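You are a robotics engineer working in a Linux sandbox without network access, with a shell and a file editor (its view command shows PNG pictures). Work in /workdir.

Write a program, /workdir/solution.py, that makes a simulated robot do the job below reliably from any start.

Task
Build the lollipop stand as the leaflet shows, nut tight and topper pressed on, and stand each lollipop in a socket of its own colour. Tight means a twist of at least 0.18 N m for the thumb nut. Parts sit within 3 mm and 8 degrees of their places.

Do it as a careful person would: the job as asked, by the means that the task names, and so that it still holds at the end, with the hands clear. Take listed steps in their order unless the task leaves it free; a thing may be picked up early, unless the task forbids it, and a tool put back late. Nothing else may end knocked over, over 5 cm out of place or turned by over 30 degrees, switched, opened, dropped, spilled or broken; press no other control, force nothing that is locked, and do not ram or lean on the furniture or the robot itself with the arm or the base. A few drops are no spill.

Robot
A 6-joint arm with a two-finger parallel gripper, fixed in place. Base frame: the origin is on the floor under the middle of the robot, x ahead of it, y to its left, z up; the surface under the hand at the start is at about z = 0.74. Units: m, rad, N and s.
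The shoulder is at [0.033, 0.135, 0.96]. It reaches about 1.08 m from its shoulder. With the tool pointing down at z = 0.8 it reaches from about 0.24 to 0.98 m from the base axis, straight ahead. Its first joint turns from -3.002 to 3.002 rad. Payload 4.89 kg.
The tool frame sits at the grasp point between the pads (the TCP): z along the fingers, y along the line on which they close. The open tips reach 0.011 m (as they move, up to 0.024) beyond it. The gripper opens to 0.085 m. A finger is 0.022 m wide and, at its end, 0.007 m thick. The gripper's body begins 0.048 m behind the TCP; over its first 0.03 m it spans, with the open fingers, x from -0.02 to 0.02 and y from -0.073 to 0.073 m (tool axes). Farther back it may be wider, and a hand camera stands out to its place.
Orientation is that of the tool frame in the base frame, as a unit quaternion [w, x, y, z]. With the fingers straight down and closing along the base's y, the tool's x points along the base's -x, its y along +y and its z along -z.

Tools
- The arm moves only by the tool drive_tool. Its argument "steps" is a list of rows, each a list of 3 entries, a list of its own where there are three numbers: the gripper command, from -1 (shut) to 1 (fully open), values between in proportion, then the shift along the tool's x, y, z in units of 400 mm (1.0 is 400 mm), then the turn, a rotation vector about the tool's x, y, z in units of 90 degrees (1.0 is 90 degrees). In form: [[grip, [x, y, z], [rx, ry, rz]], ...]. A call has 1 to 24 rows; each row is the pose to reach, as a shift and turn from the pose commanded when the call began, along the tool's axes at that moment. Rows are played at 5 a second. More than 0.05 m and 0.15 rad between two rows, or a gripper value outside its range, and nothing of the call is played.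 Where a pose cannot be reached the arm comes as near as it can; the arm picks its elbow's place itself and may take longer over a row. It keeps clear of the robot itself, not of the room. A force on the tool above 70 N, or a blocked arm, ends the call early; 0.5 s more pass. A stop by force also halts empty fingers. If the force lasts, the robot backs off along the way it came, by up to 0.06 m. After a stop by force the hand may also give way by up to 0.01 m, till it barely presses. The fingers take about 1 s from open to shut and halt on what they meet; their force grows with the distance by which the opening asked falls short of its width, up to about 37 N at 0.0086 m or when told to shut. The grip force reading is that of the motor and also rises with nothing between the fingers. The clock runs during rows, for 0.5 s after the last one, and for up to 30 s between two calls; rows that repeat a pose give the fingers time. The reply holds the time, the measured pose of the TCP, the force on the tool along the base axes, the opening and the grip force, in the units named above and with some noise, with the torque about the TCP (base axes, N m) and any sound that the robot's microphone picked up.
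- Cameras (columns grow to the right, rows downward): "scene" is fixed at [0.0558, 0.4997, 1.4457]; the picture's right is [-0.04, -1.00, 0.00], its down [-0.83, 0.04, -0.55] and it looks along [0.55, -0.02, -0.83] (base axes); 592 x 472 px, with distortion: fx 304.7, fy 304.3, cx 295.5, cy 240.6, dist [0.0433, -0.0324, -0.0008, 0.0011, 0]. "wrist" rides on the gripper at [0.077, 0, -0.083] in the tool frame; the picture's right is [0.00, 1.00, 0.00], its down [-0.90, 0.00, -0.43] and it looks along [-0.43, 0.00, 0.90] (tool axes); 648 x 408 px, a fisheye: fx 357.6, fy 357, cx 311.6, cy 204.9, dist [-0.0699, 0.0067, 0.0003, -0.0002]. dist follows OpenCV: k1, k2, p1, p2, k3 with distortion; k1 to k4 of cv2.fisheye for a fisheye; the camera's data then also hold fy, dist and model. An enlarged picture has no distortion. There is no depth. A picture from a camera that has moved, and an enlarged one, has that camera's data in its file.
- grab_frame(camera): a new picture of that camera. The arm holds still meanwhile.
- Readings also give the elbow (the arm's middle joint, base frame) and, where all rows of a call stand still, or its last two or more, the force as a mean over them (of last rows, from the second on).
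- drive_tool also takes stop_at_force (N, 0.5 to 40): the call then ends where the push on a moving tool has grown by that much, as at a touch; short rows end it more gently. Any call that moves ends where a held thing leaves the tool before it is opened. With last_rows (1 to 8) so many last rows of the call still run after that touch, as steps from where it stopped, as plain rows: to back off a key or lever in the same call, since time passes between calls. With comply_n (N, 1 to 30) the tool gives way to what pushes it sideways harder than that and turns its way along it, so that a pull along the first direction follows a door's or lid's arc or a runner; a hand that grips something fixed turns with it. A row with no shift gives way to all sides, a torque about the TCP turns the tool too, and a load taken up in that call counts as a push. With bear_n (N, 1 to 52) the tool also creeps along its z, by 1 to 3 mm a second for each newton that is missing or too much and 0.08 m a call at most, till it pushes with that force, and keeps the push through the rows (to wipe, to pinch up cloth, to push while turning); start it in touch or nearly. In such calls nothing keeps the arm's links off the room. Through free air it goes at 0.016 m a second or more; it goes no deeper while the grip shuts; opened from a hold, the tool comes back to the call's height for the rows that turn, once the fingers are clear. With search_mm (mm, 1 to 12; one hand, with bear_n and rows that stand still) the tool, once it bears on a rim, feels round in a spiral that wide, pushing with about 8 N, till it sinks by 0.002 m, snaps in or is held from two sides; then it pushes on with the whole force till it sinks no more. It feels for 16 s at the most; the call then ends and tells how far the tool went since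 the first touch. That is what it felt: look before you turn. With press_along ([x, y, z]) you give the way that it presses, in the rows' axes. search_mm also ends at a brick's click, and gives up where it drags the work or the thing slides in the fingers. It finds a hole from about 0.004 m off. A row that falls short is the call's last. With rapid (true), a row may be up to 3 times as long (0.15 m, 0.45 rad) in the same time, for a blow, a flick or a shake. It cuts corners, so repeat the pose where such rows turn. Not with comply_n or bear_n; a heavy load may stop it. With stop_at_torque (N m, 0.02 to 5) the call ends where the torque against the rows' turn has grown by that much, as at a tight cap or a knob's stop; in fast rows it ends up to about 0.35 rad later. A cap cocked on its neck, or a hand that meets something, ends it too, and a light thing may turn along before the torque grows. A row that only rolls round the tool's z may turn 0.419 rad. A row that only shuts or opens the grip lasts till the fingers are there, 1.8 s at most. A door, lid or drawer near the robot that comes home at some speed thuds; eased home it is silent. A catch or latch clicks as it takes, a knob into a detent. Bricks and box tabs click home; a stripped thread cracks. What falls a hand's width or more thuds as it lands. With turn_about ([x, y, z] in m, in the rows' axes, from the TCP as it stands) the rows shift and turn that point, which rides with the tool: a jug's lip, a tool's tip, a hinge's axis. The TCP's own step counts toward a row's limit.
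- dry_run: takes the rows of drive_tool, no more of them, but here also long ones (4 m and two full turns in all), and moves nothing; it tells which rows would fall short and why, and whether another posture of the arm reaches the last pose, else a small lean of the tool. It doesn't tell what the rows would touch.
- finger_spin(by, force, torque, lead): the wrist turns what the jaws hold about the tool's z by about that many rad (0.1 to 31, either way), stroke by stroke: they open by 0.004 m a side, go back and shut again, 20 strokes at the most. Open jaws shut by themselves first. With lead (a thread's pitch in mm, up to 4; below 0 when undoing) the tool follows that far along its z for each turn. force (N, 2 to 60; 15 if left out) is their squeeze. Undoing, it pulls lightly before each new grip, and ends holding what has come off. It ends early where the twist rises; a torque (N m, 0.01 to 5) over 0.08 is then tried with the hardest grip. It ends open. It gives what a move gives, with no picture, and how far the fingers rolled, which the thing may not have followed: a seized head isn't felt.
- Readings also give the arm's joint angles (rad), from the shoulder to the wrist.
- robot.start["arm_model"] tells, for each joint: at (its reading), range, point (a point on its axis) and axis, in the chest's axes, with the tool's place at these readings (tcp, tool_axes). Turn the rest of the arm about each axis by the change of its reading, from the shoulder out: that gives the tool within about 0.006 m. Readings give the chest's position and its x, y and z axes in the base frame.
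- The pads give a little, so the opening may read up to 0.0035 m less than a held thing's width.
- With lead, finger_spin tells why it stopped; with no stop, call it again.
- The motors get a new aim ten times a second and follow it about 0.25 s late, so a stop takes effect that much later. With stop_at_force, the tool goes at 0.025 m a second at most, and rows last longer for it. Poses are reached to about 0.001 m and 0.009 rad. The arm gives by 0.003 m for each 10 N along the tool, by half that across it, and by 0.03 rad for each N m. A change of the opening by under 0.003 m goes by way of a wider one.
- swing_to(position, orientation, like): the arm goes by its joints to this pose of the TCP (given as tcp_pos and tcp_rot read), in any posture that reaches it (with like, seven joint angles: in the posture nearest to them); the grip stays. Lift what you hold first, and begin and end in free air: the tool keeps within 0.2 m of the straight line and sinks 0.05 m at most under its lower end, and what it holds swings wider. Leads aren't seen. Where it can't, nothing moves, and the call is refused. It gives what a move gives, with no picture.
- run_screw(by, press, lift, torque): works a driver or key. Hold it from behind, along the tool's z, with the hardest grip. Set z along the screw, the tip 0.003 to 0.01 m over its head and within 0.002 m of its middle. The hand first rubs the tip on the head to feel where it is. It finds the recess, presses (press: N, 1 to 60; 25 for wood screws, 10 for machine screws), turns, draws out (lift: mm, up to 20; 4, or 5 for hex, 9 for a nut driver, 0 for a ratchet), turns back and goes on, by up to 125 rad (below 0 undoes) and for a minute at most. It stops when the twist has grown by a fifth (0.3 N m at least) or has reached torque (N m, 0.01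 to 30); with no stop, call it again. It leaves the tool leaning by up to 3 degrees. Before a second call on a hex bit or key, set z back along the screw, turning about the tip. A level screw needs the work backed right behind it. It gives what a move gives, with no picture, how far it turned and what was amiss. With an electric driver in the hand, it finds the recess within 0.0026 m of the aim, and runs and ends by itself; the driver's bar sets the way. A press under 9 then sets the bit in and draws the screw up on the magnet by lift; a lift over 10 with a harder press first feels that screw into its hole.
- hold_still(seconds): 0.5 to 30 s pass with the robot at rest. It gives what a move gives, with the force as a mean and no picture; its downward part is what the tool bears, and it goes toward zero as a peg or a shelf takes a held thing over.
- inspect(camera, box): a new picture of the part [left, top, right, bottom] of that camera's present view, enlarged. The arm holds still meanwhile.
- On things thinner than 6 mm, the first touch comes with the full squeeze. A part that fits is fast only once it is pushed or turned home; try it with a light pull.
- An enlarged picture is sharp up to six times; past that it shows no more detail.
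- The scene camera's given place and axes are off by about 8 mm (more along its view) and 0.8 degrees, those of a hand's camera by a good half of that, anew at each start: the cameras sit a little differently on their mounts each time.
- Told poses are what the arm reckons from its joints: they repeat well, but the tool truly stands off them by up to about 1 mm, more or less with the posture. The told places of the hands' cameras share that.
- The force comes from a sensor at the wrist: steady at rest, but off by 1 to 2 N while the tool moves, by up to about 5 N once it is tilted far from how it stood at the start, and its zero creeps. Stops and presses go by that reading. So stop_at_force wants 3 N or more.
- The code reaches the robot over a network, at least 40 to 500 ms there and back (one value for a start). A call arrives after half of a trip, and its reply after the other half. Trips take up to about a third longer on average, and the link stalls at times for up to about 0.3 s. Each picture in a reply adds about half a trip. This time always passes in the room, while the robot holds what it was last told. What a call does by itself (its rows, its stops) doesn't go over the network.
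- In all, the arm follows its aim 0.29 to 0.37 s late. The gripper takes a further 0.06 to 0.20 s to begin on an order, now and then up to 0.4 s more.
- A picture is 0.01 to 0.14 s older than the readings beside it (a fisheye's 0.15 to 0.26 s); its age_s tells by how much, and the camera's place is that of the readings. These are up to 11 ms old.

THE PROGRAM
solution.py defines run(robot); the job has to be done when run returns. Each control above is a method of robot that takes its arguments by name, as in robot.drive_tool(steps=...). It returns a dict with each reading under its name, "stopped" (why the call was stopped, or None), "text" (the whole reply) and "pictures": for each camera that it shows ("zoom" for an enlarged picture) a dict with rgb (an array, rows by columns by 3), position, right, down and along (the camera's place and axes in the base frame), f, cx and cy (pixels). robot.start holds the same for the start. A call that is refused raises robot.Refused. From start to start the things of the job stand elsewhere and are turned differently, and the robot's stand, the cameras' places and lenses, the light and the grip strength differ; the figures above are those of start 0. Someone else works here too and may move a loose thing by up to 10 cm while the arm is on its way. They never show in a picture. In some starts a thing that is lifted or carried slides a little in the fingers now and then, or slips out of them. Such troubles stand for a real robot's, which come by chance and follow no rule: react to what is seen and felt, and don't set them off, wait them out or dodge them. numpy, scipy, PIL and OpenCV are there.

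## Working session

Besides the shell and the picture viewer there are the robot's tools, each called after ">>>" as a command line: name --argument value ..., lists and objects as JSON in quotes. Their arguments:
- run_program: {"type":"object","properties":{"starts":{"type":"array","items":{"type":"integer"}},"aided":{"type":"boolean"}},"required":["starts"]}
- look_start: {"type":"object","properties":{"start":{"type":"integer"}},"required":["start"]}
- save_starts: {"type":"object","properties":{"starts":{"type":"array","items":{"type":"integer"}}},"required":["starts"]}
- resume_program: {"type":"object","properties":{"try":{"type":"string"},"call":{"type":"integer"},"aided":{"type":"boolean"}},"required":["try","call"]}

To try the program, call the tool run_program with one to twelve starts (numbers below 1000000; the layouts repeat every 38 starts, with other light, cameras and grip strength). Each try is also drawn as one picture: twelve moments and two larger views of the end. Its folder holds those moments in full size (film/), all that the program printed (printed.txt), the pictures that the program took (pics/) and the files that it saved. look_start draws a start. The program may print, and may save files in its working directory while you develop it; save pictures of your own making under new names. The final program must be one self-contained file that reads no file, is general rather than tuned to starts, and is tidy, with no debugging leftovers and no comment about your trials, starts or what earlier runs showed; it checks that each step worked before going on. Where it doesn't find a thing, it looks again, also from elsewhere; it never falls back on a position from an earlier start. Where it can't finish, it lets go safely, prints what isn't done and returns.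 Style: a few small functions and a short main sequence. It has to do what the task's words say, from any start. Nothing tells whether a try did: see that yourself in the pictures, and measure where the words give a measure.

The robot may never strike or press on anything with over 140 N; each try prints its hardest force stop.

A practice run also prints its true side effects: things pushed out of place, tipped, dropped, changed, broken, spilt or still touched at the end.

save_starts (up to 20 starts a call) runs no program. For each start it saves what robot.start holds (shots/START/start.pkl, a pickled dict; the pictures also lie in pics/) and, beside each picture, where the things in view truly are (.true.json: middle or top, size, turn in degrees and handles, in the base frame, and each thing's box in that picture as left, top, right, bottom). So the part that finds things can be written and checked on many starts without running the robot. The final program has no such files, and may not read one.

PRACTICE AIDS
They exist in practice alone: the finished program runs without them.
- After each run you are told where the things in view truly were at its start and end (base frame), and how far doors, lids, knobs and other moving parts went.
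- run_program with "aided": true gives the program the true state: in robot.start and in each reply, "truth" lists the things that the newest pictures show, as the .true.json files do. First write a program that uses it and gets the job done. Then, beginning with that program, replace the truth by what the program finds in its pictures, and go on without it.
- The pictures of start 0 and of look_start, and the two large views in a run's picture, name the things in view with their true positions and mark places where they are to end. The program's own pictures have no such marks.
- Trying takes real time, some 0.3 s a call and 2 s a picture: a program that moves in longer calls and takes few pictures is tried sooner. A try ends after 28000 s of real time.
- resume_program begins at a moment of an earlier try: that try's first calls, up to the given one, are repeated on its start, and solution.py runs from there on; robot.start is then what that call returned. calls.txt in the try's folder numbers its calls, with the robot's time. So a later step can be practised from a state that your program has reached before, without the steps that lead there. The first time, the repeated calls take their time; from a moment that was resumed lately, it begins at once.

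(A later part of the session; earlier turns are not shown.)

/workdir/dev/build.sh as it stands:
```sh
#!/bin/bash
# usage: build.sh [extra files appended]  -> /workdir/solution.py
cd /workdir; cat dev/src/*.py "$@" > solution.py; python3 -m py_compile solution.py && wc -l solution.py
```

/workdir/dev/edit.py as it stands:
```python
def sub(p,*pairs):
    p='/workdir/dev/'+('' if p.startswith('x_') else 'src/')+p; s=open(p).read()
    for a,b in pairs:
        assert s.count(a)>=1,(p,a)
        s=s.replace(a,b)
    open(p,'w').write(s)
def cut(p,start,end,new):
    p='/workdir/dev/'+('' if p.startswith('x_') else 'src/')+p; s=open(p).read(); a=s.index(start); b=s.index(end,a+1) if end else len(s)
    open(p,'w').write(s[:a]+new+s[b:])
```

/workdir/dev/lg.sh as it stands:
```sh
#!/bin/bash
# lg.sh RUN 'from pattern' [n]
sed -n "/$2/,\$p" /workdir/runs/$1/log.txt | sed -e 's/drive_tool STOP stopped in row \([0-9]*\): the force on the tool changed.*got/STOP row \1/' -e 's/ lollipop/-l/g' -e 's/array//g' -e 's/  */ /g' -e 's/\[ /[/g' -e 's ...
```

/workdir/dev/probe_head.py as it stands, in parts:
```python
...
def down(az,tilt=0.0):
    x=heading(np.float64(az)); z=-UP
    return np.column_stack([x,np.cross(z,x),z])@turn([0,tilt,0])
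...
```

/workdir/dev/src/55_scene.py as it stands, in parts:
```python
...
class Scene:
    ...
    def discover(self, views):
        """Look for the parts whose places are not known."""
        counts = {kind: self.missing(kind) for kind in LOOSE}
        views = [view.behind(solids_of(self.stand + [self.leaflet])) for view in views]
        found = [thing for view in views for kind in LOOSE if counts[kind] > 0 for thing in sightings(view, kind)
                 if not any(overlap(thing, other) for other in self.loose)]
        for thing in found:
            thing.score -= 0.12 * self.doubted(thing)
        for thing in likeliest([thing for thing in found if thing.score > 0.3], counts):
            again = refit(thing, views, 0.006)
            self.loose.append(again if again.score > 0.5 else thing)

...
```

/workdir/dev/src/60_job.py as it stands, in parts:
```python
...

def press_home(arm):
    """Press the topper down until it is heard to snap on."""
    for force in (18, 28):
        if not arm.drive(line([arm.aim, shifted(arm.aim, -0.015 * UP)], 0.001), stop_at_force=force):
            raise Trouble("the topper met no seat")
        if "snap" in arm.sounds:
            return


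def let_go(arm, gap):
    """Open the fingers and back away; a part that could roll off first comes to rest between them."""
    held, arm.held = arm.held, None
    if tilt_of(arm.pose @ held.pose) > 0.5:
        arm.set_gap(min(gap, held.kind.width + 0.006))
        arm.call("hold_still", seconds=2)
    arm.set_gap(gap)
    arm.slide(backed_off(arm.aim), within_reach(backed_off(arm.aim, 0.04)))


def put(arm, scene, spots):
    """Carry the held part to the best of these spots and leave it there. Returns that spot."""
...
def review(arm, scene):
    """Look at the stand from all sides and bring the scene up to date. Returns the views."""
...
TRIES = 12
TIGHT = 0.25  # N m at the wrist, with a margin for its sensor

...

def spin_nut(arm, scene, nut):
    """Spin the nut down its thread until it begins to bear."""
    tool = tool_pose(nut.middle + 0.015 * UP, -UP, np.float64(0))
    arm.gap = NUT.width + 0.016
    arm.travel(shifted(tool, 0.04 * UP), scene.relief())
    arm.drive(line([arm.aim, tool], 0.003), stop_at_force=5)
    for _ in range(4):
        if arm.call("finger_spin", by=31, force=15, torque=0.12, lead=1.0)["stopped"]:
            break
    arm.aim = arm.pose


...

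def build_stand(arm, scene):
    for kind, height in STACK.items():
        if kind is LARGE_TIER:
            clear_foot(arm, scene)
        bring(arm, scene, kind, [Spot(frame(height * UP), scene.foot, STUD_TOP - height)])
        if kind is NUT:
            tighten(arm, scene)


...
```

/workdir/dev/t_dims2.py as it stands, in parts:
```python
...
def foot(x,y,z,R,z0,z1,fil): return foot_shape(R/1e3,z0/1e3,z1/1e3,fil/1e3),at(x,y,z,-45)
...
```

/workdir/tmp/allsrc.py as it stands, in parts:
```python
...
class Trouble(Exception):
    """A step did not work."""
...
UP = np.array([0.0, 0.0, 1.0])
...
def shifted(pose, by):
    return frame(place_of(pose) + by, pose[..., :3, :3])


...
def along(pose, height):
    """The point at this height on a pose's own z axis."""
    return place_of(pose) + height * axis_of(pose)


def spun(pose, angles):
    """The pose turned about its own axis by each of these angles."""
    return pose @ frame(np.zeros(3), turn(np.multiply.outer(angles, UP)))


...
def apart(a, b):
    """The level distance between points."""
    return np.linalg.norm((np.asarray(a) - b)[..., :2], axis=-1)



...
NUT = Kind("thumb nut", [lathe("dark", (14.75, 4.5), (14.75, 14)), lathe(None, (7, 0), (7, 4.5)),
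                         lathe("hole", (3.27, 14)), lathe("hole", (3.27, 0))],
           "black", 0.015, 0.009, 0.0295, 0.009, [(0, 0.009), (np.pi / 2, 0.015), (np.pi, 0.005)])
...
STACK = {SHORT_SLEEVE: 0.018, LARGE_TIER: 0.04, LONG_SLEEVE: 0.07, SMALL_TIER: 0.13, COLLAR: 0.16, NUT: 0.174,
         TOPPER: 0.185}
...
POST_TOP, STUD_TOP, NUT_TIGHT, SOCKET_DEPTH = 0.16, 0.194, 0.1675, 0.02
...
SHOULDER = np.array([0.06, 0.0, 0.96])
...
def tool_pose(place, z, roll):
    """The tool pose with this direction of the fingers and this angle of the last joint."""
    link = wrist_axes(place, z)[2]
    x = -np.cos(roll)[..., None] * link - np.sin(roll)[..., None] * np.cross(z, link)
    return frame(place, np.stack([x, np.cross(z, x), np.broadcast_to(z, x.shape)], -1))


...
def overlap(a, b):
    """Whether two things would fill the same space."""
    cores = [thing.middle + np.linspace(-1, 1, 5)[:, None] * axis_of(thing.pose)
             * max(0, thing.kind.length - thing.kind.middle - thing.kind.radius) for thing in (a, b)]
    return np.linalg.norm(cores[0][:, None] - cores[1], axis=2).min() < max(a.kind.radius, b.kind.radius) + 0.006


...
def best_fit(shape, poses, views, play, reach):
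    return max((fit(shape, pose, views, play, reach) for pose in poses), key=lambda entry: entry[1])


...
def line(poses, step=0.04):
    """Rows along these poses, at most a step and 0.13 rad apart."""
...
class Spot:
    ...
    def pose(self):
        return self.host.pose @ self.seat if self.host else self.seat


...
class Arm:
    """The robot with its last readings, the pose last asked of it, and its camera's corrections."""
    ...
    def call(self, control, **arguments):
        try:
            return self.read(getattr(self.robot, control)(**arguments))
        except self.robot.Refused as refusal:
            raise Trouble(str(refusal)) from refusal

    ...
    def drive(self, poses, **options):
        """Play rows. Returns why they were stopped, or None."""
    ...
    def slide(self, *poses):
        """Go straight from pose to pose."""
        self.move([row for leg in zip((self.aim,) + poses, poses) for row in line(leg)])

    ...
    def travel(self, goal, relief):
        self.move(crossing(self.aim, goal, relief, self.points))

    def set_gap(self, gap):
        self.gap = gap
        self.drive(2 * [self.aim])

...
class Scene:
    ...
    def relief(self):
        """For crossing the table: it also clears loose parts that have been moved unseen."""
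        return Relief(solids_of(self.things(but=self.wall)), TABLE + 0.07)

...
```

```bash
cd /workdir/runs; ls -d 01[6-9]* 02[0-2]*; for d in 019* 020* 021* 022*; do echo == $d; head -c 1500 $d/printed.txt; done; cat ../dev/x_probe.py
```

```text
016_start2
017_start2
018_start2
019_start1
020_start1
021_start1
022_start1
== 019_start1
== 020_start1
[0.4516, 0.401, 0.9311] -0.358
== 021_start1
== 022_start1

def run(robot):
    arm = Arm(robot)
    log = open("log.txt", "w", buffering=1)
    def say(tag, look=True):
        r = robot.hold_still(seconds=0.5)
        t = ""
        if look:
            things = robot.grab_frame(camera="wrist")["truth"]
            things = things["things"] if isinstance(things, dict) else things
            y = {x["name"]: x["yaw"] for x in things}
            t = [y.get(n) for n in ("stand foot", "large tier", "collar", "thumb nut")]
        print(tag, "T", r["wrist_torque"][2], "Fz", r["contact_force"][2], "j", r["joint angles"][-1], r["width"], t, r["text"].partition("heard")[2][:30], file=log)
        return r["wrist_torque"][2]
    arm.set_gap(0)
    arm.drive(2 * [shifted(arm.aim, -0.002 * UP)])
    say("shut")
    for k in range(12):
        arm.drive(2 * [spun(arm.aim, np.float64(-0.03 if k < 4 else -0.14))])
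        say(f"back {k}", k % 2)
    for k in range(26):
        arm.drive(2 * [spun(arm.aim, np.float64(0.14 if k < 6 else 0.05))])
        if say(f"turn {k}", k % 2) > 0.3:
            break
    arm.set_gap(0.045)
    say("open")
    robot.hold_still(seconds=10)
    say("later")
    arm.set_gap(0)
    for k in range(4):
        arm.drive(2 * [spun(arm.aim, np.float64(0.02))])
        say(f"again {k}", k % 2)
    arm.set_gap(0.045)
    arm.slide(shifted(arm.aim, 0.06 * UP))
```

```bash
cd /workdir/runs; for d in 019* 020* 021* 022*; do echo == $d; cat $d/log.txt 2>/dev/null | cut -c1-110 | head -48; done
```

```text
== 019_start1
open [0.05, -0.08, 0.01] [-0.4, -0.2, -0.5] -0.358 0.9311 0.0448
shut [-0.01, -0.03, 0.05] [-0.6, -0.5, 1.2] -0.36 0.9312 0.0288
turn 0 [0.13, -0.02, 0.11] [-0.5, -0.9, 0.2] -0.351 0.9311 0.0288
turn 1 [-0.05, -0.15, 0.12] [-0.3, 0.0, 0.1] -0.337 0.9311 0.0288
turn 2 [-0.04, -0.12, 0.12] [-0.5, 0.1, 0.1] -0.321 0.9311 0.0288
turn 3 [-0.08, -0.07, 0.13] [-0.4, 0.7, 0.1] -0.305 0.9311 0.0288
turn 4 [-0.06, -0.12, 0.12] [-0.6, 0.5, 0.2] -0.291 0.9311 0.0288
turn 5 [-0.04, -0.06, 0.14] [-0.2, 0.3, -0.1] -0.276 0.9311 0.0288
turn 6 [-0.08, 0.02, 0.15] [0.2, 0.7, 0.0] -0.262 0.9311 0.0288
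turn 7 [-0.01, 0.04, 0.14] [0.4, 0.3, 0.3] -0.246 0.9311 0.0288
turn 8 [-0.04, 0.0, 0.15] [0.1, 0.3, 0.5] -0.232 0.9311 0.0288
turn 9 [0.04, 0.01, 0.15] [0.2, -0.2, 0.1] -0.216 0.9311 0.0288
turn 10 [-0.11, 0.0, 0.15] [0.2, 0.7, -0.5] -0.202 0.9311 0.0288
turn 11 [-0.06, 0.0, 0.15] [0.2, 0.4, 0.1] -0.187 0.9311 0.0288
turn 12 [0.06, 0.0, 0.15] [0.1, -0.3, 0.0] -0.173 0.9311 0.0288
turn 13 [0.06, 0.04, 0.16] [0.4, -0.3, 0.7] -0.155 0.9311 0.0288
down 0 [0.06, 0.06, -0.01] [-0.5, -1.0, 4.5] -0.162 0.9311 0.0288
down 1 [0.0, 0.03, -0.01] [-1.7, -1.2, 9.4] -0.164 0.9311 0.0288
down 2 [-0.05, 0.08, 0.0] [-2.5, -1.5, 13.8] -0.164 0.9311 0.0288
turn 0 [-0.16, -0.02, 0.09] [-3.4, -1.4, 13.7] -0.155 0.9311 0.0288
turn 1 [-0.13, 0.01, 0.11] [-3.3, -1.3, 13.1] -0.141 0.931 0.0288
turn 2 [-0.02, 0.02, 0.2] [-3.7, -1.8, 14.4] -0.122 0.9309 0.0288
turn 3 [0.05, -0.02, 0.25] [-2.9, -1.8, 12.6] -0.115 0.9308 0.0288
turn 4 [0.03, 0.01, 0.28] [-3.5, -2.1, 14.0] -0.099 0.9307 0.0291
turn 5 [0.02, 0.03, 0.35] [-3.2, -1.8, 13.8] -0.086 0.9306 0.0291
turn 6 [-0.09, 0.01, 0.33] [-2.9, -1.2, 13.5] -0.077 0.9306 0.0291
turn 7 [-0.06, -0.06, 0.36] [-3.1, -1.6, 11.4] -0.061 0.9305 0.0291
turn 8 [-0.08, -0.01, 0.32] [-2.5, -0.5, 11.2] -0.038 0.9304 0.0296
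turn 9 [-0.16, -0.03, 0.29] [-2.0, -0.4, 10.8] -0.019 0.9302 0.0296
== 020_start1
== 021_start1
[{'name': 'thumb nut', 'centre': [0.452, 0.401, 0.914], 'size': [0.03, 0.03, 0.014], 'yaw': 96.0, 'tilt': 0, '
open Tz 0.01 Fz -0.5 j -0.358 0.0448 [('stand f', 104.0), ('large t', -81.0), ('collar', -28.0), ('thumb n', 9
shut Tz 0.06 Fz 0.3 j -0.36 0.0288 [('stand f', 104.0), ('large t', -80.0), ('collar', -28.0), ('thumb n', 96.
turn 0 Tz 0.13 Fz 0.0 j -0.305 0.0288 
turn 1 Tz 0.14 Fz 0.1 j -0.244 0.0288 [('stand f', 104.0), ('large t', -81.0), ('collar', -29.0), ('thumb n', 
turn 2 Tz 0.14 Fz 0.2 j -0.187 0.0288 
turn 3 Tz 0.36 Fz 0.0 j -0.131 0.0288 [('stand f', 104.0), ('large t', -81.0), ('collar', -30.0), ('thumb n', 
turn 4 Tz 0.34 Fz 0.0 j -0.066 0.0291 
turn 5 Tz 0.33 Fz 0.2 j -0.009 0.0291 [('stand f', 99.0), ('large t', -85.0), ('collar', -34.0), ('thumb n', 8
turn 6 Tz 0.3 Fz 0.0 j 0.051 0.0291 
turn 7 Tz 0.24 Fz 0.8 j 0.113 0.0291 [('stand f', 94.0), ('large t', -91.0), ('collar', -40.0), ('thumb n', 75
turn 8 Tz 0.3 Fz 0.3 j 0.171 0.0296 
turn 9 Tz 0.31 Fz -0.7 j 0.23 0.0296 [('stand f', 91.0), ('large t', -94.0), ('collar', -43.0), ('thumb n', 71
turn 10 Tz 0.27 Fz -0.1 j 0.291 0.0296 
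turn 11 Tz 0.25 Fz 0.7 j 0.353 0.03 [('stand f', 91.0), ('large t', -94.0), ('collar', -43.0), ('thumb n', 71.
turn 12 Tz 0.18 Fz -0.3 j 0.412 0.03 
turn 13 Tz 0.14 Fz 0.5 j 0.475 0.0296 [('stand f', 90.0), ('large t', -94.0), ('collar', -43.0), ('thumb n', 7
turn 14 Tz 0.0 Fz 0.1 j 0.538 0.0291 
turn 15 Tz 0.22 Fz -0.4 j 0.597 0.0291 [('stand f', 90.0), ('large t', -94.0), ('collar', -43.0), ('thumb n', 
turn 16 Tz 0.12 Fz -1.4 j 0.653 0.0288 
turn 17 Tz 0.12 Fz -3.5 j 0.714 0.0288 [('stand f', 85.0), ('large t', -100.0), ('collar', -49.0), ('thumb n',
turn 18 Tz 0.07 Fz -3.6 j 0.777 0.0288 
turn 19 Tz 0.17 Fz -4.0 j 0.834 0.0288 [('stand f', 79.0), ('large t', -106.0), ('collar', -55.0), ('thumb n',
back 0 Tz -0.03 Fz -3.5 j 0.815 0.0288 
back 1 Tz -0.02 Fz -3.4 j 0.78 0.0288 [('stand f', 80.0), ('large t', -104.0), ('collar', -53.0), ('thumb n', 
back 2 Tz -0.03 Fz -0.6 j 0.754 0.0288 
back 3 Tz -0.03 Fz -0.5 j 0.723 0.0288 [('stand f', 82.0), ('large t', -102.0), ('collar', -50.0), ('thumb n',
back 4 Tz -0.04 Fz -0.8 j 0.695 0.0288 
back 5 Tz -0.02 Fz -0.6 j 0.66 0.0288 [('stand f', 84.0), ('large t', -99.0), ('collar', -47.0), ('thumb n', 6
back 6 Tz -0.02 Fz -0.4 j 0.634 0.0288 
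back 7 Tz -0.03 Fz -0.6 j 0.599 0.0288 [('stand f', 84.0), ('large t', -98.0), ('collar', -44.0), ('thumb n', 
== 022_start1
shut T 0.04 Fz 5.5 j -0.36 0.0288 [104.0, -80.0, -28.0, 96.0] 
back 0 T -0.02 Fz 4.8 j -0.389 0.0288  
back 1 T -0.04 Fz 4.8 j -0.421 0.0288 [104.0, -79.0, -26.0, 100.0] 
back 2 T -0.03 Fz 4.7 j -0.447 0.0288  
back 3 T -0.04 Fz 4.8 j -0.478 0.0288 [104.0, -78.0, -24.0, 103.0] 
back 4 T 0.0 Fz 4.7 j -0.618 0.0288  
back 5 T -0.01 Fz 4.7 j -0.756 0.0288 [104.0, -77.0, -21.0, 119.0] 
back 6 T -0.04 Fz 5.0 j -0.899 0.0291  
back 7 T -0.04 Fz 5.3 j -1.037 0.0291 [104.0, -76.0, -19.0, 135.0] 
back 8 T -0.03 Fz 4.7 j -1.18 0.0291  
back 9 T -0.03 Fz 4.6 j -1.319 0.0291 [104.0, -75.0, -17.0, 151.0] 
back 10 T -0.03 Fz 4.7 j -1.461 0.0288  
back 11 T -0.02 Fz 4.6 j -1.599 0.0288 [104.0, -74.0, -16.0, 167.0] 
turn 0 T 0.07 Fz 5.4 j -1.461 0.0288  
turn 1 T 0.08 Fz 4.8 j -1.326 0.0288 [104.0, -75.0, -17.0, 152.0] 
turn 2 T 0.06 Fz 5.0 j -1.185 0.0288  
turn 3 T 0.08 Fz 4.3 j -1.049 0.0288 [104.0, -76.0, -19.0, 136.0] 
turn 4 T 0.08 Fz 4.0 j -0.902 0.0288  
turn 5 T 0.08 Fz 4.6 j -0.766 0.0288 [104.0, -77.0, -21.0, 120.0] 
turn 6 T 0.08 Fz 3.5 j -0.709 0.0288  
turn 7 T 0.08 Fz 4.2 j -0.665 0.0288 [104.0, -78.0, -23.0, 114.0] 
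turn 8 T 0.08 Fz 4.2 j -0.614 0.0288  
turn 9 T 0.08 Fz 5.4 j -0.56 0.0288 [104.0, -79.0, -25.0, 108.0] 
turn 10 T 0.08 Fz 4.5 j -0.515 0.0288  
turn 11 T 0.09 Fz 4.5 j -0.461 0.0288 [104.0, -80.0, -27.0, 103.0] 
turn 12 T 0.11 Fz 4.2 j -0.412 0.0288  
turn 13 T 0.13 Fz 4.6 j -0.367 0.0288 [104.0, -81.0, -29.0, 98.0] 
turn 14 T 0.15 Fz 4.7 j -0.314 0.0288  
turn 15 T 0.15 Fz 4.3 j -0.264 0.0288 [104.0, -81.0, -30.0, 92.0] 
turn 16 T 0.15 Fz 4.6 j -0.213 0.0288  
turn 17 T 0.17 Fz 4.3 j -0.166 0.0288 [104.0, -81.0, -31.0, 87.0] 
turn 18 T 0.3 Fz 4.6 j -0.119 0.0288  
turn 19 T 0.4 Fz 4.2 j -0.07 0.0291 [103.0, -81.0, -31.0, 84.0] 
open T 0.0 Fz 0.2 j -0.068 0.0452 [103.0, -81.0, -31.0, 84.0] 
later T 0.0 Fz 0.0 j -0.068 0.0452 [103.0, -81.0, -31.0, 84.0] 
again 0 T 0.44 Fz 3.7 j -0.052 0.0291  
again 1 T 0.39 Fz 3.8 j -0.03 0.0291 [103.0, -82.0, -32.0, 83.0] 
again 2 T 0.34 Fz 4.2 j -0.012 0.0296  
again 3 T 0.36 Fz 2.1 j 0.009 0.0296 [103.0, -82.0, -32.0, 83.0] 
```

```bash
cd /workdir; cut -c1-200 runs/021_start1/log.txt | grep "stand f" | sed -e "s/('stand f', //; s/('large t', //; s/('collar', //; s/('thumb n', //" | tail -14
cat > dev/x_probe.py <<'EOF'

def run(robot):
    arm = Arm(robot)
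    log = open("log.txt", "w", buffering=1)
    def say(tag, look=True):
        r = robot.hold_still(seconds=0.5)
        t = ""
        if look:
            things = robot.grab_frame(camera="wrist")["truth"]
            things = things["things"] if isinstance(things, dict) else things
            y = {x["name"]: x["yaw"] for x in things}
            t = [y.get(n) for n in ("stand foot", "large tier", "collar", "thumb nut")]
        print(tag, "T", r["wrist_torque"], "F", r["contact_force"], "j", r["joint angles"][-1], r["width"], t, r["text"].partition("heard")[2][:30], file=log)
        return r["wrist_torque"][2]
    arm.gap = 0.045
    say("start")
    arm.slide(shifted(spun(arm.aim, np.float64(-1.57)), 0.002 * UP))
    arm.set_gap(0)
    arm.drive(2 * [shifted(arm.aim, -0.002 * UP)])
    say("shut")
    for k in range(45):
        arm.drive(2 * [spun(arm.aim, np.float64(0.09))])
        if say(f"turn {k}", k % 2) > 0.33:
            break
    say("top")
    for k in range(8):
        arm.drive(2 * [spun(arm.aim, np.float64(-0.015 if k < 5 else -0.1))])
        say(f"back {k}", k % 2)
    for k in range(16):
        arm.drive(2 * [spun(arm.aim, np.float64(0.04))])
        if say(f"again {k}", k % 2) > 0.33:
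            break
    arm.set_gap(0.045)
    say("open")
    arm.slide(shifted(arm.aim, 0.06 * UP))
EOF
dev/build.sh dev/x_probe.py
```

```text
turn 1 Tz 0.14 Fz 0.1 j -0.244 0.0288 [104.0), -81.0), -29.0), 91.0)]
turn 3 Tz 0.36 Fz 0.0 j -0.131 0.0288 [104.0), -81.0), -30.0), 85.0)]
turn 5 Tz 0.33 Fz 0.2 j -0.009 0.0291 [99.0), -85.0), -34.0), 80.0)]
turn 7 Tz 0.24 Fz 0.8 j 0.113 0.0291 [94.0), -91.0), -40.0), 75.0)]
turn 9 Tz 0.31 Fz -0.7 j 0.23 0.0296 [91.0), -94.0), -43.0), 71.0)]
turn 11 Tz 0.25 Fz 0.7 j 0.353 0.03 [91.0), -94.0), -43.0), 71.0)]
turn 13 Tz 0.14 Fz 0.5 j 0.475 0.0296 [90.0), -94.0), -43.0), 71.0)]
turn 15 Tz 0.22 Fz -0.4 j 0.597 0.0291 [90.0), -94.0), -43.0), 71.0)]
turn 17 Tz 0.12 Fz -3.5 j 0.714 0.0288 [85.0), -100.0), -49.0), 66.0)]
turn 19 Tz 0.17 Fz -4.0 j 0.834 0.0288 [79.0), -106.0), -55.0), 59.0)]
back 1 Tz -0.02 Fz -3.4 j 0.78 0.0288 [80.0), -104.0), -53.0), 62.0)]
back 3 Tz -0.03 Fz -0.5 j 0.723 0.0288 [82.0), -102.0), -50.0), 66.0)]
back 5 Tz -0.02 Fz -0.6 j 0.66 0.0288 [84.0), -99.0), -47.0), 69.0)]
back 7 Tz -0.03 Fz -0.6 j 0.599 0.0288 [84.0), -98.0), -44.0), 73.0)]
1717 solution.py
```

>>> resume_program --try "023_start1" --call 162 --aided true

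```text
start 1: the program ran to its end; ended at 725 s after 122 calls; force stops 0; side effects: none; picture: runs/024_start1/film.png
truly, at the start (base frame, m): stand foot middle [0.453, 0.401, 0.837], turned 125.0 degrees; large tier middle [0.301, 0.565, 0.755], turned 17.0 degrees; small tier middle [0.618, 0.821, 0.755], turned 8.0 degrees; short sleeve middle [0.137, 0.658, 0.751], turned 99.0 degrees; long sleeve middle [0.227, 0.875, 0.77], turned 177.0 degrees; collar middle [0.166, 0.856, 0.744], turned 34.0 degrees; lollipop middle [0.806, 0.402, 0.748], turned -123.0 degrees; lollipop middle [0.495, 0.625, 0.748], turned 100.0 degrees; lollipop middle [0.728, 0.378, 0.756], turned -174.0 degrees; lollipop middle [0.752, 0.509, 0.748], turned 11.0 degrees; lollipop middle [0.863, 0.372, 0.748], turned -166.0 degrees; lollipop middle [0.609, 0.23, 0.748], turned 2.0 degrees; lollipop middle [0.536, 0.292, 0.748], turned -94.0 degrees; lollipop middle [0.59, 0.543, 0.748], turned 134.0 degrees; lollipop middle [0.612, 0.467, 0.748], turned -10.0 degrees; lollipop middle [0.737, 0.213, 0.754], turned 124.0 degrees
truly, at the end (base frame, m): stand foot middle [0.452, 0.4, 0.837], turned 123.0 degrees; large tier middle [0.452, 0.401, 0.795], turned -60.0 degrees; small tier middle [0.452, 0.4, 0.884], turned -62.0 degrees; collar middle [0.452, 0.401, 0.903], turned -27.0 degrees; lollipop middle [0.806, 0.402, 0.748], turned -123.0 degrees; lollipop middle [0.495, 0.625, 0.748], turned 100.0 degrees; lollipop middle [0.728, 0.378, 0.756], turned -174.0 degrees; lollipop middle [0.752, 0.509, 0.748], turned 11.0 degrees; lollipop middle [0.863, 0.372, 0.748], turned -166.0 degrees; lollipop middle [0.609, 0.23, 0.748], turned 2.0 degrees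; lollipop middle [0.501, 0.151, 0.748], turned -165.0 degrees; lollipop middle [0.59, 0.543, 0.748], turned 134.0 degrees; lollipop middle [0.612, 0.467, 0.748], turned -10.0 degrees; lollipop middle [0.737, 0.213, 0.754], turned 124.0 degrees; thumb nut middle [0.452, 0.4, 0.914], turned 100.0 degrees; ball topper middle [0.455, 0.705, 0.778], turned 156.0 degrees
```

```bash
cd /workdir; cat runs/024*/log.txt | sed -e 's/\.0\([],]\)/\1/g' -e 's/,//g'
```

```text
start T [-0.03 -0.08 0] F [-0.5 0.3 -0.1] j -0.686 0.044 [125 -54 -10 None] 
shut T [0.19 -0.11 0.07] F [-1.3 -1 5.1] j -2.258 0.0291 [125 -54 -10 None] 
turn 0 T [0.09 -0.16 0.05] F [-1.4 -0.4 4.6] j -2.168 0.0291  
turn 1 T [-0.07 0.02 0] F [-1.2 0 4.4] j -2.079 0.0291 [125 -54 -11 None] 
turn 2 T [-0.17 0.04 0.05] F [-1.3 0.4 4] j -1.991 0.0291  
turn 3 T [-0.02 -0.04 0.06] F [-1.2 -0.3 3.5] j -1.901 0.0291 [125 -55 -13 None] 
turn 4 T [-0.04 0.17 0.03] F [-0.7 -0.4 4.6] j -1.81 0.0291  
turn 5 T [0.06 0.04 0.05] F [-1.6 -1.1 3.5] j -1.721 0.0291 [125 -56 -14 None] 
turn 6 T [0.02 0.08 0.07] F [-1 -0.2 4.7] j -1.63 0.0291  
turn 7 T [0.01 0.12 0.06] F [-1.3 -0.6 4.6] j -1.538 0.0291 [125 -57 -16 None] 
turn 8 T [-0.06 -0.03 0.09] F [-0.3 0.3 3.2] j -1.449 0.0291  
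turn 9 T [-0.04 -0.1 0.06] F [-0.5 0.4 3] j -1.363 0.0291 [125 -57 -17 None] 
turn 10 T [-0.02 -0.05 0.08] F [0.3 0.6 2.3] j -1.271 0.0291  
turn 11 T [-0.02 -0.1 0.1] F [-0.5 0.3 2.9] j -1.182 0.0291 [125 -58 -18 None] 
turn 12 T [0.02 -0.12 0.11] F [-0.5 0.1 3.3] j -1.086 0.0291  
turn 13 T [-0.07 -0.1 0.12] F [-0.6 0.6 3.4] j -1.002 0.0291 [125 -58 -18 None] 
turn 14 T [-0.02 -0.09 0.11] F [-0.2 0.2 3.1] j -0.909 0.0291  
turn 15 T [-0.01 0.04 0.11] F [0.5 0.3 3.3] j -0.819 0.0291 [125 -58 -19 None] 
turn 16 T [-0.05 0.03 0.13] F [0.4 0.5 2.8] j -0.731 0.0291  
turn 17 T [-0.04 -0.04 0.12] F [0.1 0.5 3] j -0.642 0.0291 [125 -58 -20 None] 
turn 18 T [-0.05 -0.01 0.13] F [0.1 0.6 3] j -0.548 0.0291  
turn 19 T [-0.02 -0.03 0.13] F [0.2 0.2 3.2] j -0.459 0.0291 [125 -58 -21 None] 
turn 20 T [-0.05 -0.01 0.14] F [0.2 0.3 2.5] j -0.368 0.0291  
turn 21 T [-0.08 -0.06 0.15] F [-0.2 0.9 2.3] j -0.276 0.0291 [125 -58 -22 None] 
turn 22 T [-0.08 -0.02 0.15] F [0 0.7 3.2] j -0.192 0.0291  
turn 23 T [-0.05 -0.03 0.13] F [-0.3 -0.2 3.6] j -0.096 0.0291 [125 -58 -23 None] 
turn 24 T [-0.09 0.01 0.09] F [0.2 0.5 2.6] j -0.009 0.0291  
turn 25 T [0.02 0.05 0.15] F [0.9 -0.5 1.9] j 0.082 0.0291 [125 -58 -24 None] 
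turn 26 T [0.04 -0.1 0.38] F [-0.5 -1 3.3] j 0.159 0.0291  
top T [0.24 -0.06 0.36] F [-0.7 -0.7 3.1] j 0.159 0.0291 [124 -59 -25 None] 
back 0 T [0.24 -0.01 0.09] F [0 -0.6 3] j 0.159 0.0291  
back 1 T [0.19 0.01 0.01] F [-0.2 -0.5 2.4] j 0.141 0.0291 [124 -59 -24 None] 
back 2 T [-0.04 0.04 -0.02] F [0.2 0.5 2.5] j 0.134 0.0291  
back 3 T [0 0.02 0.02] F [-0.8 0.2 3.2] j 0.117 0.0291 [124 -58 -23 None] 
back 4 T [-0.07 0.06 -0.03] F [0.2 0.3 2.4] j 0.103 0.0291  
back 5 T [-0.04 -0.02 0.04] F [0 0.7 3.2] j 0.002 0.0291 [124 -57 -22 None] 
back 6 T [-0.01 -0.06 -0.04] F [-0.4 0.7 2.4] j -0.099 0.0291  
back 7 T [0.08 0.08 -0.01] F [0.2 0.7 2.9] j -0.197 0.0291 [124 -56 -19 None] 
again 0 T [-0.01 -0.09 0.09] F [-0.5 0.2 2.5] j -0.164 0.0291  
again 1 T [-0.02 -0.05 0.1] F [-0.1 0.4 2.5] j -0.12 0.0291 [124 -57 -21 None] 
again 2 T [-0.02 0.05 0.1] F [0.4 0.3 3.2] j -0.086 0.0291  
again 3 T [-0.03 0.06 0.09] F [0.5 0.4 2.7] j -0.045 0.0291 [124 -58 -23 None] 
again 4 T [-0.03 -0.01 0.1] F [0 0.4 3.1] j -0.003 0.0291  
again 5 T [-0.03 -0.09 0.12] F [-0.5 0.2 2.5] j 0.038 0.0291 [124 -59 -25 None] 
again 6 T [-0.05 0.01 0.13] F [0.6 0.1 2.1] j 0.073 0.0291  
again 7 T [-0.01 -0.05 0.15] F [-0.3 0 2.8] j 0.112 0.0291 [124 -59 -26 None] 
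again 8 T [0.08 -0.16 0.43] F [-1 -0.1 2.8] j 0.145 0.0291  
open T [-0.02 -0.08 0.02] F [-0.3 0.4 -0.1] j 0.162 0.0452 [123 -60 -27 None] 
```

```bash
cd /workdir/dev
python3 - <<'EOF'
from edit import *
cut('60_job.py','def spin_nut','def build_stand','''def spin_nut(arm, scene, tool):
    """Spin the nut down its thread until it begins to bear."""
    arm.gap = NUT.width + 0.016
    arm.travel(shifted(tool, 0.04 * UP), scene.relief())
    arm.drive(line([arm.aim, tool], 0.003), stop_at_force=5)
    for _ in range(4):
        if arm.call("finger_spin", by=31, force=15, torque=0.12, lead=1.0)["stopped"]:
            break
    arm.aim = arm.pose


def twist_home(arm, tool):
    """Turn the nut on in small steps, pressing so that the stand stays put. Returns whether the
    wrist came to bear the twist that makes it tight."""
    arm.slide(tool, spun(tool, -2.0))
    idle, borne = arm.torque, 0
    arm.set_gap(0)
    arm.drive(2 * [shifted(arm.aim, -0.002 * UP)])
    for _ in range(80):
        if borne < 2:
            arm.drive(2 * [spun(arm.aim, 0.05)])
            borne += arm.torque - idle > TIGHT
    arm.set_gap(NUT.width + 0.016)
    arm.aim = arm.pose
    arm.slide(shifted(arm.aim, 0.06 * UP))
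    return borne == 2


def tighten(arm, scene):
    """Make the nut tight, and see that it has come all the way down."""
    nut = scene.stand[-1]
    for _ in range(3):
        tool = tool_pose(along(scene.foot.pose, NUT_TIGHT + 0.028), -UP, np.float64(0))
        spin_nut(arm, scene, shifted(tool, 0.003 * UP))
        tight = twist_home(arm, tool)
        views = review(arm, scene)
        guesses = [shifted(scene.foot.pose, height * UP) for height in (NUT_TIGHT, STACK[NUT])]
        nut.pose = best_fit(NUT.shape, guesses, views, (0.0005, 0.0005, 0.003, 1e-6, 1e-6, 1e-6), 0.004)[0]
        if tight and nut.pose[2, 3] - guesses[0][2, 3] < 0.0025:
            return
    raise Trouble("the thumb nut does not get tight")


''')
sub('60_job.py',("TIGHT = 0.25  # N m at the wrist, with a margin for its sensor","TIGHT = 0.26  # N m at the wrist, with a margin for its sensor and for the nut's rubbing"))
EOF
./lg.sh 023_start1 'PICK collar' 14; echo; ./lg.sh 023_start6 'PICK thumb' 14; echo;  ./lg.sh 023_start29 'PICK thumb' 32
```

```text
[105 269] PICK collar [166. 855. 744.] tilt 0 goals 1
[107 275] #33 confirm collar s 1.00 moved [-0.4 0. 0. ] tilt 0
[108 277] grasp cost 0.0 gap 46 lean [0. 0.] tool tilt 0
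[111 286] !! TROUBLE the fingers did not close on the collar
[123 312] #38 find_stand [0.84, 0.93, 0.84] [(([-1. , 0.2, -0.1]), 0.2), (([-1.1, 0.2, -0.1]), 0.3), (([-0.5, 0. , -0. ]), -0.3)]
[123 312] #38 shows collar False [0.23]
[129 328] #41 observe: gone [] new [('collar', ([223., 871., 744.]), 1.0)]
[129 328] PICK collar [223. 871. 744.] tilt 0 goals 1
[131 334] #42 confirm collar s 1.00 moved [1.2 0.1 0. ] tilt 0
[132 337] grasp cost 0.2 gap 46 lean [10. -0.] tool tilt 10
[136 345] #43 hold s [1.0] grip [1.7 -0.3 21.3] lean [10.1 -0.2] tip moved [-0. -0.4 0.4] w 27.6
[138 351] #44 hold s [0.91] grip [1.3 -0.1 21.5] lean [10.4 -0.2] tip moved [-0.3 0.3 0.2] w 27.6
[138 351] host foot [0.6 -0.3 -0.2] turn [0. -0. -0.3] s [0.82, 0.67]
[140 358] lower on foot short 0.0 raised 0.0 side [-1. 0.3] collar

[120 245] PICK thumb nut [283. 813. 750.] tilt 0 goals 1
[122 249] #38 confirm thumb nut s 0.92 moved [-0.3 -0.5 0.1] tilt 0
[123 251] grasp cost 0.1 gap 48 lean [0. 0.] tool tilt 0
[126 259] !! TROUBLE the fingers did not close on the thumb nut
[138 281] #43 find_stand [0.87, 0.95, 0.82] [(([0.6, -0.2, 0.2]), -0.1), (([0.5, -0.3, 0.2]), -0.1), (([0.9, -0.2, -0. ]), -0.1)]
[138 281] #43 observe: gone [] new [('thumb nut', ([368., 837., 749.]), 0.87)]
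[138 281] PICK thumb nut [368. 837. 749.] tilt 0 goals 1
[140 288] #44 confirm thumb nut s 0.93 moved [0.2 -1.5 0.1] tilt 0
[141 289] grasp cost 0.4 gap 48 lean [-10. -0.] tool tilt 10
[145 297] #45 hold s [1.0] grip [-0.3 0. 17.3] lean [-9.9 0.2] tip moved [0. -0.1 -0.4] w 30.1
[147 300] #46 hold s [0.8] grip [-0.1 0.2 17.3] lean [-9.8 0.2] tip moved [0.2 0.2 0. ] w 30.1
[147 300] host foot [0.2 0.4 -0. ] turn [-0. -0. 0.] s [0.8, 0.36]
[149 306] lower on foot short -1.3 raised 0.0 side [0.6 -0.7] thumb nut
[152 309] #47 shows thumb nut True [0.7]

[103 263] PICK thumb nut [216. 637. 749.] tilt 0 goals 1
[105 268] #33 confirm thumb nut s 0.97 moved [-0.4 0.5 0. ] tilt 0
[106 271] grasp cost 0.1 gap 48 lean [0. 0.] tool tilt 0
[109 280] !! TROUBLE the fingers did not close on the thumb nut
[120 304] #38 find_stand [0.88, 0.94, 0.81] [(([-0.3, 0. , -0.3]), 0.1), (([-0.4, 0.1, -0.2]), 0.2), (([-0.3, 0.2, -0.2]), -0.3)]
[120 304] #38 shows thumb nut False [0.03]
[122 311] #39 observe: gone [] new [('thumb nut', ([1221., 880., 755.]), 0.6)]
[124 315] #40 confirm thumb nut s 0.00 moved [0. -0. 0.] tilt 90
[124 315] !! TROUBLE the thumb nut is not where it was
[136 341] #45 find_stand [0.89, 0.95, 0.79] [(([-0.1, -0. , 0. ]), -0.0), (([-0., -0., 0.]), -0.0), (([-0., -0., 0.]), -0.1)]
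[136 341] #45 shows thumb nut False [0.06]
[138 349] #46 observe: gone [] new [('thumb nut', ([1222., 879., 755.]), 0.64)]
[140 353] #47 confirm thumb nut s 0.00 moved [-0. 0. 0.] tilt 90
[140 353] !! TROUBLE the thumb nut is not where it was
[152 379] #52 find_stand [0.9, 0.95, 0.81] [(([-0.1, 0.1, -0.1]), 0.0), (([-0.1, 0.1, 0. ]), 0.0), (([-0.1, 0.1, -0.1]), 0.1)]
[152 379] #52 shows thumb nut False [0.03]
[158 395] #55 observe: gone [] new [('thumb nut', ([200., 564., 749.]), 0.87)]
[158 395] PICK thumb nut [200. 564. 749.] tilt 0 goals 1
[160 401] #56 confirm thumb nut s 1.00 moved [-0.7 0.7 0.1] tilt 0
[161 403] grasp cost 0.0 gap 48 lean [0. -0.] tool tilt 0
[165 411] #57 hold s [1.0] grip [1.2 0.5 15.4] lean [0.1 0. ] tip moved [0.5 0.4 -0.6] w 30.0
[167 416] #58 hold s [0.98] grip [1.2 0.4 15.1] lean [0.2 0.1] tip moved [0.1 -0.1 -0.4] w 30.0
[167 416] host foot [0.3 0. 0.2] turn [-0. -0. -0.] s [0.85, 0.68]
[169 423] lower on foot short -0.1 raised 0.0 side [-0.4 0.3] thumb nut
[172 427] #59 shows thumb nut True [0.72]
[172 427] #59 left thumb nut at goal
[175 500] finger_spin F [0.3, -0.3, -0.6] z 0.9357 w 0.0444
[176 563] finger_spin F [-0.4, 0.5, 0.1] z 0.9353 w 0.0444
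[177 599] finger_spin STOP the twist at the wrist rose to the torque asked for F [-0.2, 0.1, -0.4] z 0.9354 w 0.0444
[222 667] twist False [0.0, 0.03, -0.01, 0.08, 0.06, 0.06, 0.07, 0.06, 0.06, 0.06, 0.02, 0.06, 0.07, 0.07, 0.06, 0.07, 0.08, 0.12, 0.12, 0.12, 0.14, 0.14, 0.12, 0.1, 0.17
[233 692] #64 find_stand [0.55, 0.94, 0.79] [(([-0.5, -0. , -0.5]), -3.5), (([-0.5, -0. , -0.4]), -5.6), (([-0.4, 0.1, -0.6]), -8.1)]
[237 718] finger_spin STOP the twist at the wrist rose to the torque asked for F [0.4, 0.6, 0.3] z 0.9315 w 0.0444
```

```bash
cd /workdir/dev; ./lg.sh 023_start2 'PICK topper' 42; echo; ./lg.sh 023_start35 'PICK topper' 12; echo; ./lg.sh 023_start29 'PICK topper' 24; grep -n -i -E 'purple|TROUBLE' ../runs/023_start29/log.txt | tail -22 | cut -c1-170
```

```text
[253 600] PICK topper [415. 819. 792.] tilt 1 goals 1
[256 609] #51 confirm topper s 0.90 moved [1.8 1. 0. ] tilt 0
[257 610] grasp cost 1.1 gap 66 lean [20. -0.] tool tilt 20
[261 618] #52 hold s [0.84] grip [0. 0.2 12.3] lean [19.6 0.1] tip moved [-0.6 0.4 1.5] w 47.6
[263 622] #53 hold s [0.72, 0.73, 0.73, 0.72, 0.74, 0.23, 0.31, 0.38] grip [-0.4 0.1 12.4] lean [19.9 -0. ] tip moved [-0.2 -0.2 0.1] w 47.6
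[263 622] host foot [0.9 0.2 0.2] turn [-0. 0. -0.] s [0.78, 0.52]
[265 627] lower on foot short 0.5 raised 0.0 side [0.5 0.2] topper
[266 631] drive_tool ['heard: snap'] F [-1.3, -2.3, 18.3] z 0.9803 w 0.0472
[266 631] !! TROUBLE the topper met no seat
[267 632] drive_tool ['heard: pop'] F [0.6, -0.4, -1.0] z 1.0224 w 0.0472
[284 669] #58 find_stand [0.87, 0.93, 0.79] [(([-0.5, -0.3, -0.1]), 0.8), (([-0.5, -0.3, -0.2]), 0.6), (([-0.5, -0.3, -0.1]), 1.0)]
[284 669] PICK topper [393. 528. 792.] tilt 0 goals 1
[286 675] #59 confirm topper s 0.88 moved [-0.3 -0.6 -0.3] tilt 0
[287 677] grasp cost 1.2 gap 66 lean [20. 0.] tool tilt 20
[291 684] #60 hold s [0.92] grip [-0. -0.4 11.5] lean [18.7 0.2] tip moved [-1. -0. 1.3] w 47.2
[293 687] #61 hold s [0.87] grip [-0.1 -0.2 11.4] lean [18.1 0.2] tip moved [-0.6 0.2 0.1] w 47.2
[293 687] host foot [0.3 0.3 0.2] turn [-0. 0. -0.] s [0.81, 0.48]
[295 691] drive_tool STOP stopped in row 8 F [-0.2, 0.8, 0.9] z 0.9963 w 0.0472
[295 691] ?? MISSED foot short 8.7 raised -0.0 side [-0.5 0.5] topper
[298 693] #62 hold s [0.89] grip [-0.5 -0.3 11.6] lean [18.1 0.1] tip moved [-0.4 -0.2 0.1] w 47.2
[298 693] host foot [-0. -0.5 0.1] turn [-0. -0. 0.] s [0.82, 0.48]
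[300 697] drive_tool STOP stopped in row 9 F [-0.6, 0.7, 0.7] z 0.9963 w 0.0472
[300 697] ?? MISSED foot short 8.6 raised 0.0 side [-0.1 -0.4] topper
[303 700] #63 hold s [0.87] grip [-0.4 -0.3 11.7] lean [18.1 0.1] tip moved [0.1 0.1 0.1] w 47.2
[303 700] host foot [0.1 0.2 -0.1] turn [-0. -0. 0.] s [0.81, 0.48]
[305 704] drive_tool STOP stopped in row 8 F [0.0, 0.9, 0.6] z 0.9962 w 0.0472
[305 704] ?? MISSED foot short 8.4 raised 0.0 side [0. -0.4] topper
[308 706] #64 hold s [0.88] grip [-0.6 -0.5 11.6] lean [18. 0.1] tip moved [-0.3 -0.2 -0. ] w 47.2
[308 706] host foot [-0.3 -0. 0.1] turn [-0. 0. -0.] s [0.82, 0.44]
[310 711] drive_tool ['heard: snap'] F [0.4, 0.4, 2.0] z 0.9874 w 0.0472
[310 711] lower on foot short -0.3 raised 0.0 side [0.2 0.1] topper
[311 714] drive_tool STOP stopped in row 12 F [0.2, 0.4, 0.4] z 0.984 w 0.0472
[314 717] #65 shows topper True [0.87]
[314 717] #65 left topper at goal
[314 717] PICK red-l [600. 69. 753.] tilt 82 goals 2
[316 725] #66 confirm red-l s 0.89 moved [0.5 0.9 0. ] tilt 82
[317 726] grasp cost 4.0 gap 45 lean [30. -0.] tool tilt 52
[321 734] #67 hold s [0.96, 0.96] grip [-3. -0.6 16.4] lean [30.6 0. ] tip moved [-0.4 -0.1 1.3] w 25.6
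[323 739] #68 hold s [0.83, 0.85] grip [-3.9 -0.1 17. ] lean [31.6 0.1] tip moved [0.3 0.6 -0.2] w 25.6
[323 739] host large tier [0.8 -0.2 -0.3] turn [0. 0. 0.] s [0.98]
[326 744] #69 in socket large tier 1.5
[326 744] lower on large tier short -1.0 raised 0.0 side [-0.3 -0. ] red-l

[255 681] PICK topper [435. 748. 794.] tilt 0 goals 1
[257 689] #56 confirm topper s 0.94 moved [0. 0.1 -0.5] tilt 0
[258 691] grasp cost 1.1 gap 66 lean [20. 0.] tool tilt 20
[262 699] #57 hold s [0.87] grip [1.3 0.2 10.1] lean [19.5 0.2] tip moved [0. 0.9 0.3] w 47.3
[264 703] #58 hold s [0.9] grip [1.4 0.2 10. ] lean [19.4 0. ] tip moved [-0. -0.1 -0. ] w 47.3
[264 703] host foot [0.8 0.8 -0.1] turn [-0. 0. -0.1] s [0.68, 0.56]
[266 709] drive_tool ['heard: snap'] F [0.1, 0.0, 2.5] z 0.9882 w 0.0473
[266 709] lower on foot short 0.5 raised 0.0 side [0.1 0.1] topper
[267 712] drive_tool STOP stopped in row 10 F [0.5, 0.3, 1.4] z 0.9882 w 0.0473
[270 715] #59 shows topper True [0.88]
[270 715] #59 left topper at goal
[270 715] PICK yellow-l [666. 469. 755.] tilt 83 goals 2

[286 801] PICK topper [605. 723. 792.] tilt 0 goals 1
[288 809] #70 confirm topper s 0.92 moved [1.3 -0.9 0.1] tilt 0
[289 811] grasp cost 1.0 gap 66 lean [20. 0.] tool tilt 20
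[293 820] #71 hold s [0.96] grip [0.3 0.3 10.8] lean [19.7 0.2] tip moved [-0.3 0. 0.5] w 47.7
[294 824] drive_tool STOP stopped in row 8: the held thing left the tool; the commanded pose is now the measured one ['heard: thud, thud'] F [1.2, -0.8, 2.5] z 1.0036 w 0
[294 824] !! TROUBLE the topper slipped out of the fingers
[306 850] #76 find_stand [0.89, 0.94, 0.8] [(([0.1, 0. , 0.1]), -0.0), (([0.1, 0. , 0.1]), 0.0), (([0.1, 0. , 0.1]), -0.0)]
[306 850] #76 observe: gone [] new [('topper', ([434., 621., 764.]), 0.97)]
[306 850] PICK topper [434. 621. 764.] tilt 72 goals 1
[308 858] #77 confirm topper s 0.95 moved [0.5 0.4 0.5] tilt 75
[309 861] grasp cost 7.9 gap 66 lean [70. -0.] tool tilt 5
[313 870] #78 hold s [0.92] grip [-0.6 0.3 11.6] lean [69.8 0.1] tip moved [-0.7 0.8 0.8] w 47.1
[315 874] #79 hold s [0.92] grip [-0.3 0.3 11.5] lean [69.6 0.1] tip moved [0.3 0.1 0.1] w 47.1
[317 878] lower on table short -0.1 raised 0.0 side [-0.2 0.6] topper
[322 887] #80 confirm topper s 0.95 moved [0. 0.8 0.2] tilt 75
[322 887] #80 left topper at halt
[322 887] PICK topper [318. 497. 764.] tilt 75 goals 1
[324 891] #81 confirm topper s 0.96 moved [0.1 0.5 0.4] tilt 70
[325 893] grasp cost 2.7 gap 66 lean [40. -0.] tool tilt 30
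[329 902] #82 hold s [0.93] grip [0.5 0. 10.1] lean [40.6 -0.2] tip moved [0.8 -0. -0.1] w 47.1
[331 906] #83 hold s [0.91] grip [0.4 0.2 9.9] lean [40.5 -0.4] tip moved [-0.2 -0.1 -0.1] w 47.1
[331 906] host foot [0.5 -0.2 0.1] turn [-0. 0. -0.5] s [0.68, 0.76]
[333 913] drive_tool ['heard: snap'] F [1.6, 0.9, 5.7] z 0.985 w 0.0471
[333 913] lower on foot short -0.0 raised 0.0 side [0.3 0. ] topper
311:[ 669 1647.6]   #184 left purple lollipop at goal
333:[ 703 1726.5]   #195 confirm purple lollipop s 0.82 moved [ 0.1  1.1 -0.1] tilt 82
334:[ 703 1726.5] !! TROUBLE there is no way to grip the purple lollipop
337:[ 714 1751.2]   #200 shows purple lollipop True [0.53]
338:[ 717 1762.6]   #201 confirm purple lollipop s 0.79 moved [-0.1 -0.2 -0.1] tilt 82
339:[ 717 1762.6] !! TROUBLE there is no way to grip the purple lollipop
341:[ 728 1787.6]   #206 shows purple lollipop True [0.57]
342:[ 731 1799.2]   #207 confirm purple lollipop s 0.91 moved [ 0.1 -0.1 -0.1] tilt 81
343:[ 731 1799.2] !! TROUBLE there is no way to grip the purple lollipop
344:[ 731 1799.2] !! TROUBLE there is no way to grip the purple lollipop
347:[ 742 1824.1]   #212 shows purple lollipop True [0.57]
348:[ 745 1835.8]   #213 confirm purple lollipop s 0.89 moved [-0.   0.1 -0.2] tilt 81
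349:[ 745 1835.8] !! TROUBLE there is no way to grip the purple lollipop
352:[ 756 1860.8]   #218 shows purple lollipop True [0.59]
353:[ 759 1873.1]   #219 confirm purple lollipop s 0.91 moved [ 0.1 -0.3 -0. ] tilt 81
354:[ 759 1873.1] !! TROUBLE there is no way to grip the purple lollipop
357:[ 770 1897.7]   #224 shows purple lollipop True [0.55]
358:[ 773 1909.4]   #225 confirm purple lollipop s 0.88 moved [0.3 0.3 0. ] tilt 81
359:[ 773 1909.4] !! TROUBLE there is no way to grip the purple lollipop
360:[ 773 1909.4] !! TROUBLE there is no way to grip the purple lollipop
363:[ 784 1934.6]   #230 shows purple lollipop True [0.54]
364:[ 784 1934.6] !! TROUBLE there is an empty socket for the purple lollipop
```

```bash
cd /workdir/dev; python3 - <<'EOF'
from edit import *
cut('60_job.py','def press_home','def let_go','''def press_home(arm):
    """Press the topper down, harder until it has been heard to snap on."""
    for force in (12, 20, 28):
        arm.drive(line([arm.aim, shifted(arm.aim, -0.012 * UP)], 0.001), stop_at_force=force)
        if "snap" in arm.sounds:
            return
    raise Trouble("the topper does not snap on")


''')
sub('55_scene.py',("""                 if not any(overlap(thing, other) for other in self.loose)]""","""                 if apart(thing.middle, SHOULDER) < 1.15 and not any(overlap(thing, other) for other in self.loose)]"""))
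EOF
grep -n -B8 -A3 -m1 'stand is not in sight' ../runs/023_start2/log.txt | cut -c1-220; grep find_stand ../runs/023_start2/log.txt | cut -c15-60 | awk '{printf "%s ", $0; if (NR%4==0) print ""}' | sed -e 's/find_stand//g' -e 's/\[(arr[^#]*//g' | head -14; python3 dbg.py 023_start29 195 201 219
```

```text
1099-[1965 3514.6]        host large tier [-0.3  0.1 -0.1] turn [ 0.  -0.   0.1] s [0.86]
1100-[1967 3520.2]     drive_tool STOP stopped in row 16  F [-0.9, 0.2, 1.4] z 0.8735 w 0.0256
1101-[1968 3520.2]   #554 ?? NOT IN SOCKET large tier -6.2
1102-[1968 3520.2]   ?? MISSED large tier short -0.1 raised 0.0 side [0.2 0.5] yellow lollipop
1103-[1971 3522.7]   #555 hold s [0.89, 0.9] grip [-2.4 -0.1 15.5] lean [52.1 -0.9] tip moved [ 1.3 -0.2 -1.8] w 25.6
1104-[1971 3522.7]        host large tier [ 0.1 -0.2  0. ] turn [-0.  0. -0.] s [0.84]
1105-[1971 3522.7] !! TROUBLE the yellow lollipop does not go into its place
1106-[1977 3542.9]     drive_tool STOP stopped in row 6  F [0.4, 1.5, 1.0] z 0.7678 w 0.0256
1107:[1992 3568.3] !! TROUBLE the stand is not in sight
1108-[1992 3568.3]   #560 find_stand [0.49, 0.5] [(array([0., 0., 0.]), 0.0), (array([0., 0., 0.]), 0.0), (array([0., 0., 0.]), 0.0)]
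1109-[2004 3594.9]   #565 find_stand [0.5, 0.5, 0.72, 0.69] [(array([-0.8, -0. , -0. ]), -0.0), (array([-0.9, -0. ,  0. ]), -0.1), (array([0.1, 0. , 0. ]), -0.2)]
1110-[2004 3594.9]   #565 shows green lollipop True [0.64]
  #45  [0.77, 0.92, 0.73] #50  [0.88, 0.93, 0.79] #58  [0.87, 0.93, 0.79] #108  [0.79, 0.9, 0.78] 
  #131  [0.76, 0.9, 0.78] #155  [0.7, 0.9, 0.8] #179  [0.7, 0.92, 0.77] #203  [0.67, 0.9, 0.78] 
  #226  [0.67, 0.9, 0.75] #250  [0.63, 0.9, 0.77] #274  [0.63, 0.87, 0.76] #298  [0.56, 0.87, 0.75] 
  #322  [0.56, 0.85, 0.76] #367  [0.62, 0.86, 0.73] #439  [0.6, 0.86, 0.7] #464  [0.54, 0.85, 0.73] 
  #488  [0.52, 0.84, 0.71] #512  [0.52, 0.8, 0.71] #536  [0.53, 0.74, 0.7] #560  [0.49, 0.5] 
  #565  [0.5, 0.5, 0.72, 0.69] #589  [0.52, 0.72, 0.69] #612  [0.51, 0.71, 0.65] #637  [0.5, 0.72, 0.68] 
  #660  [0.49, 0.49] #665  [0.49, 0.49] #691  [0.49, 0.49] #696  [0.48, 0.48] 
  #701  [0.49, 0.49] #706  [0.49, 0.49] #711  [0.48, 0.48] #716  [0.49, 0.49] 
  #721  [0.48, 0.48] #726  [0.48, 0.48] #752  [0.48, 0.48] #757  [0.47, 0.47] 
  #762  [0.49, 0.49] #767  [0.49, 0.49] #772  [0.48, 0.48] #777  [0.49, 0.49] 
  #782  [0.49, 0.49] #787  [0.47, 0.47] #840  [0.49, 0.49] 
```

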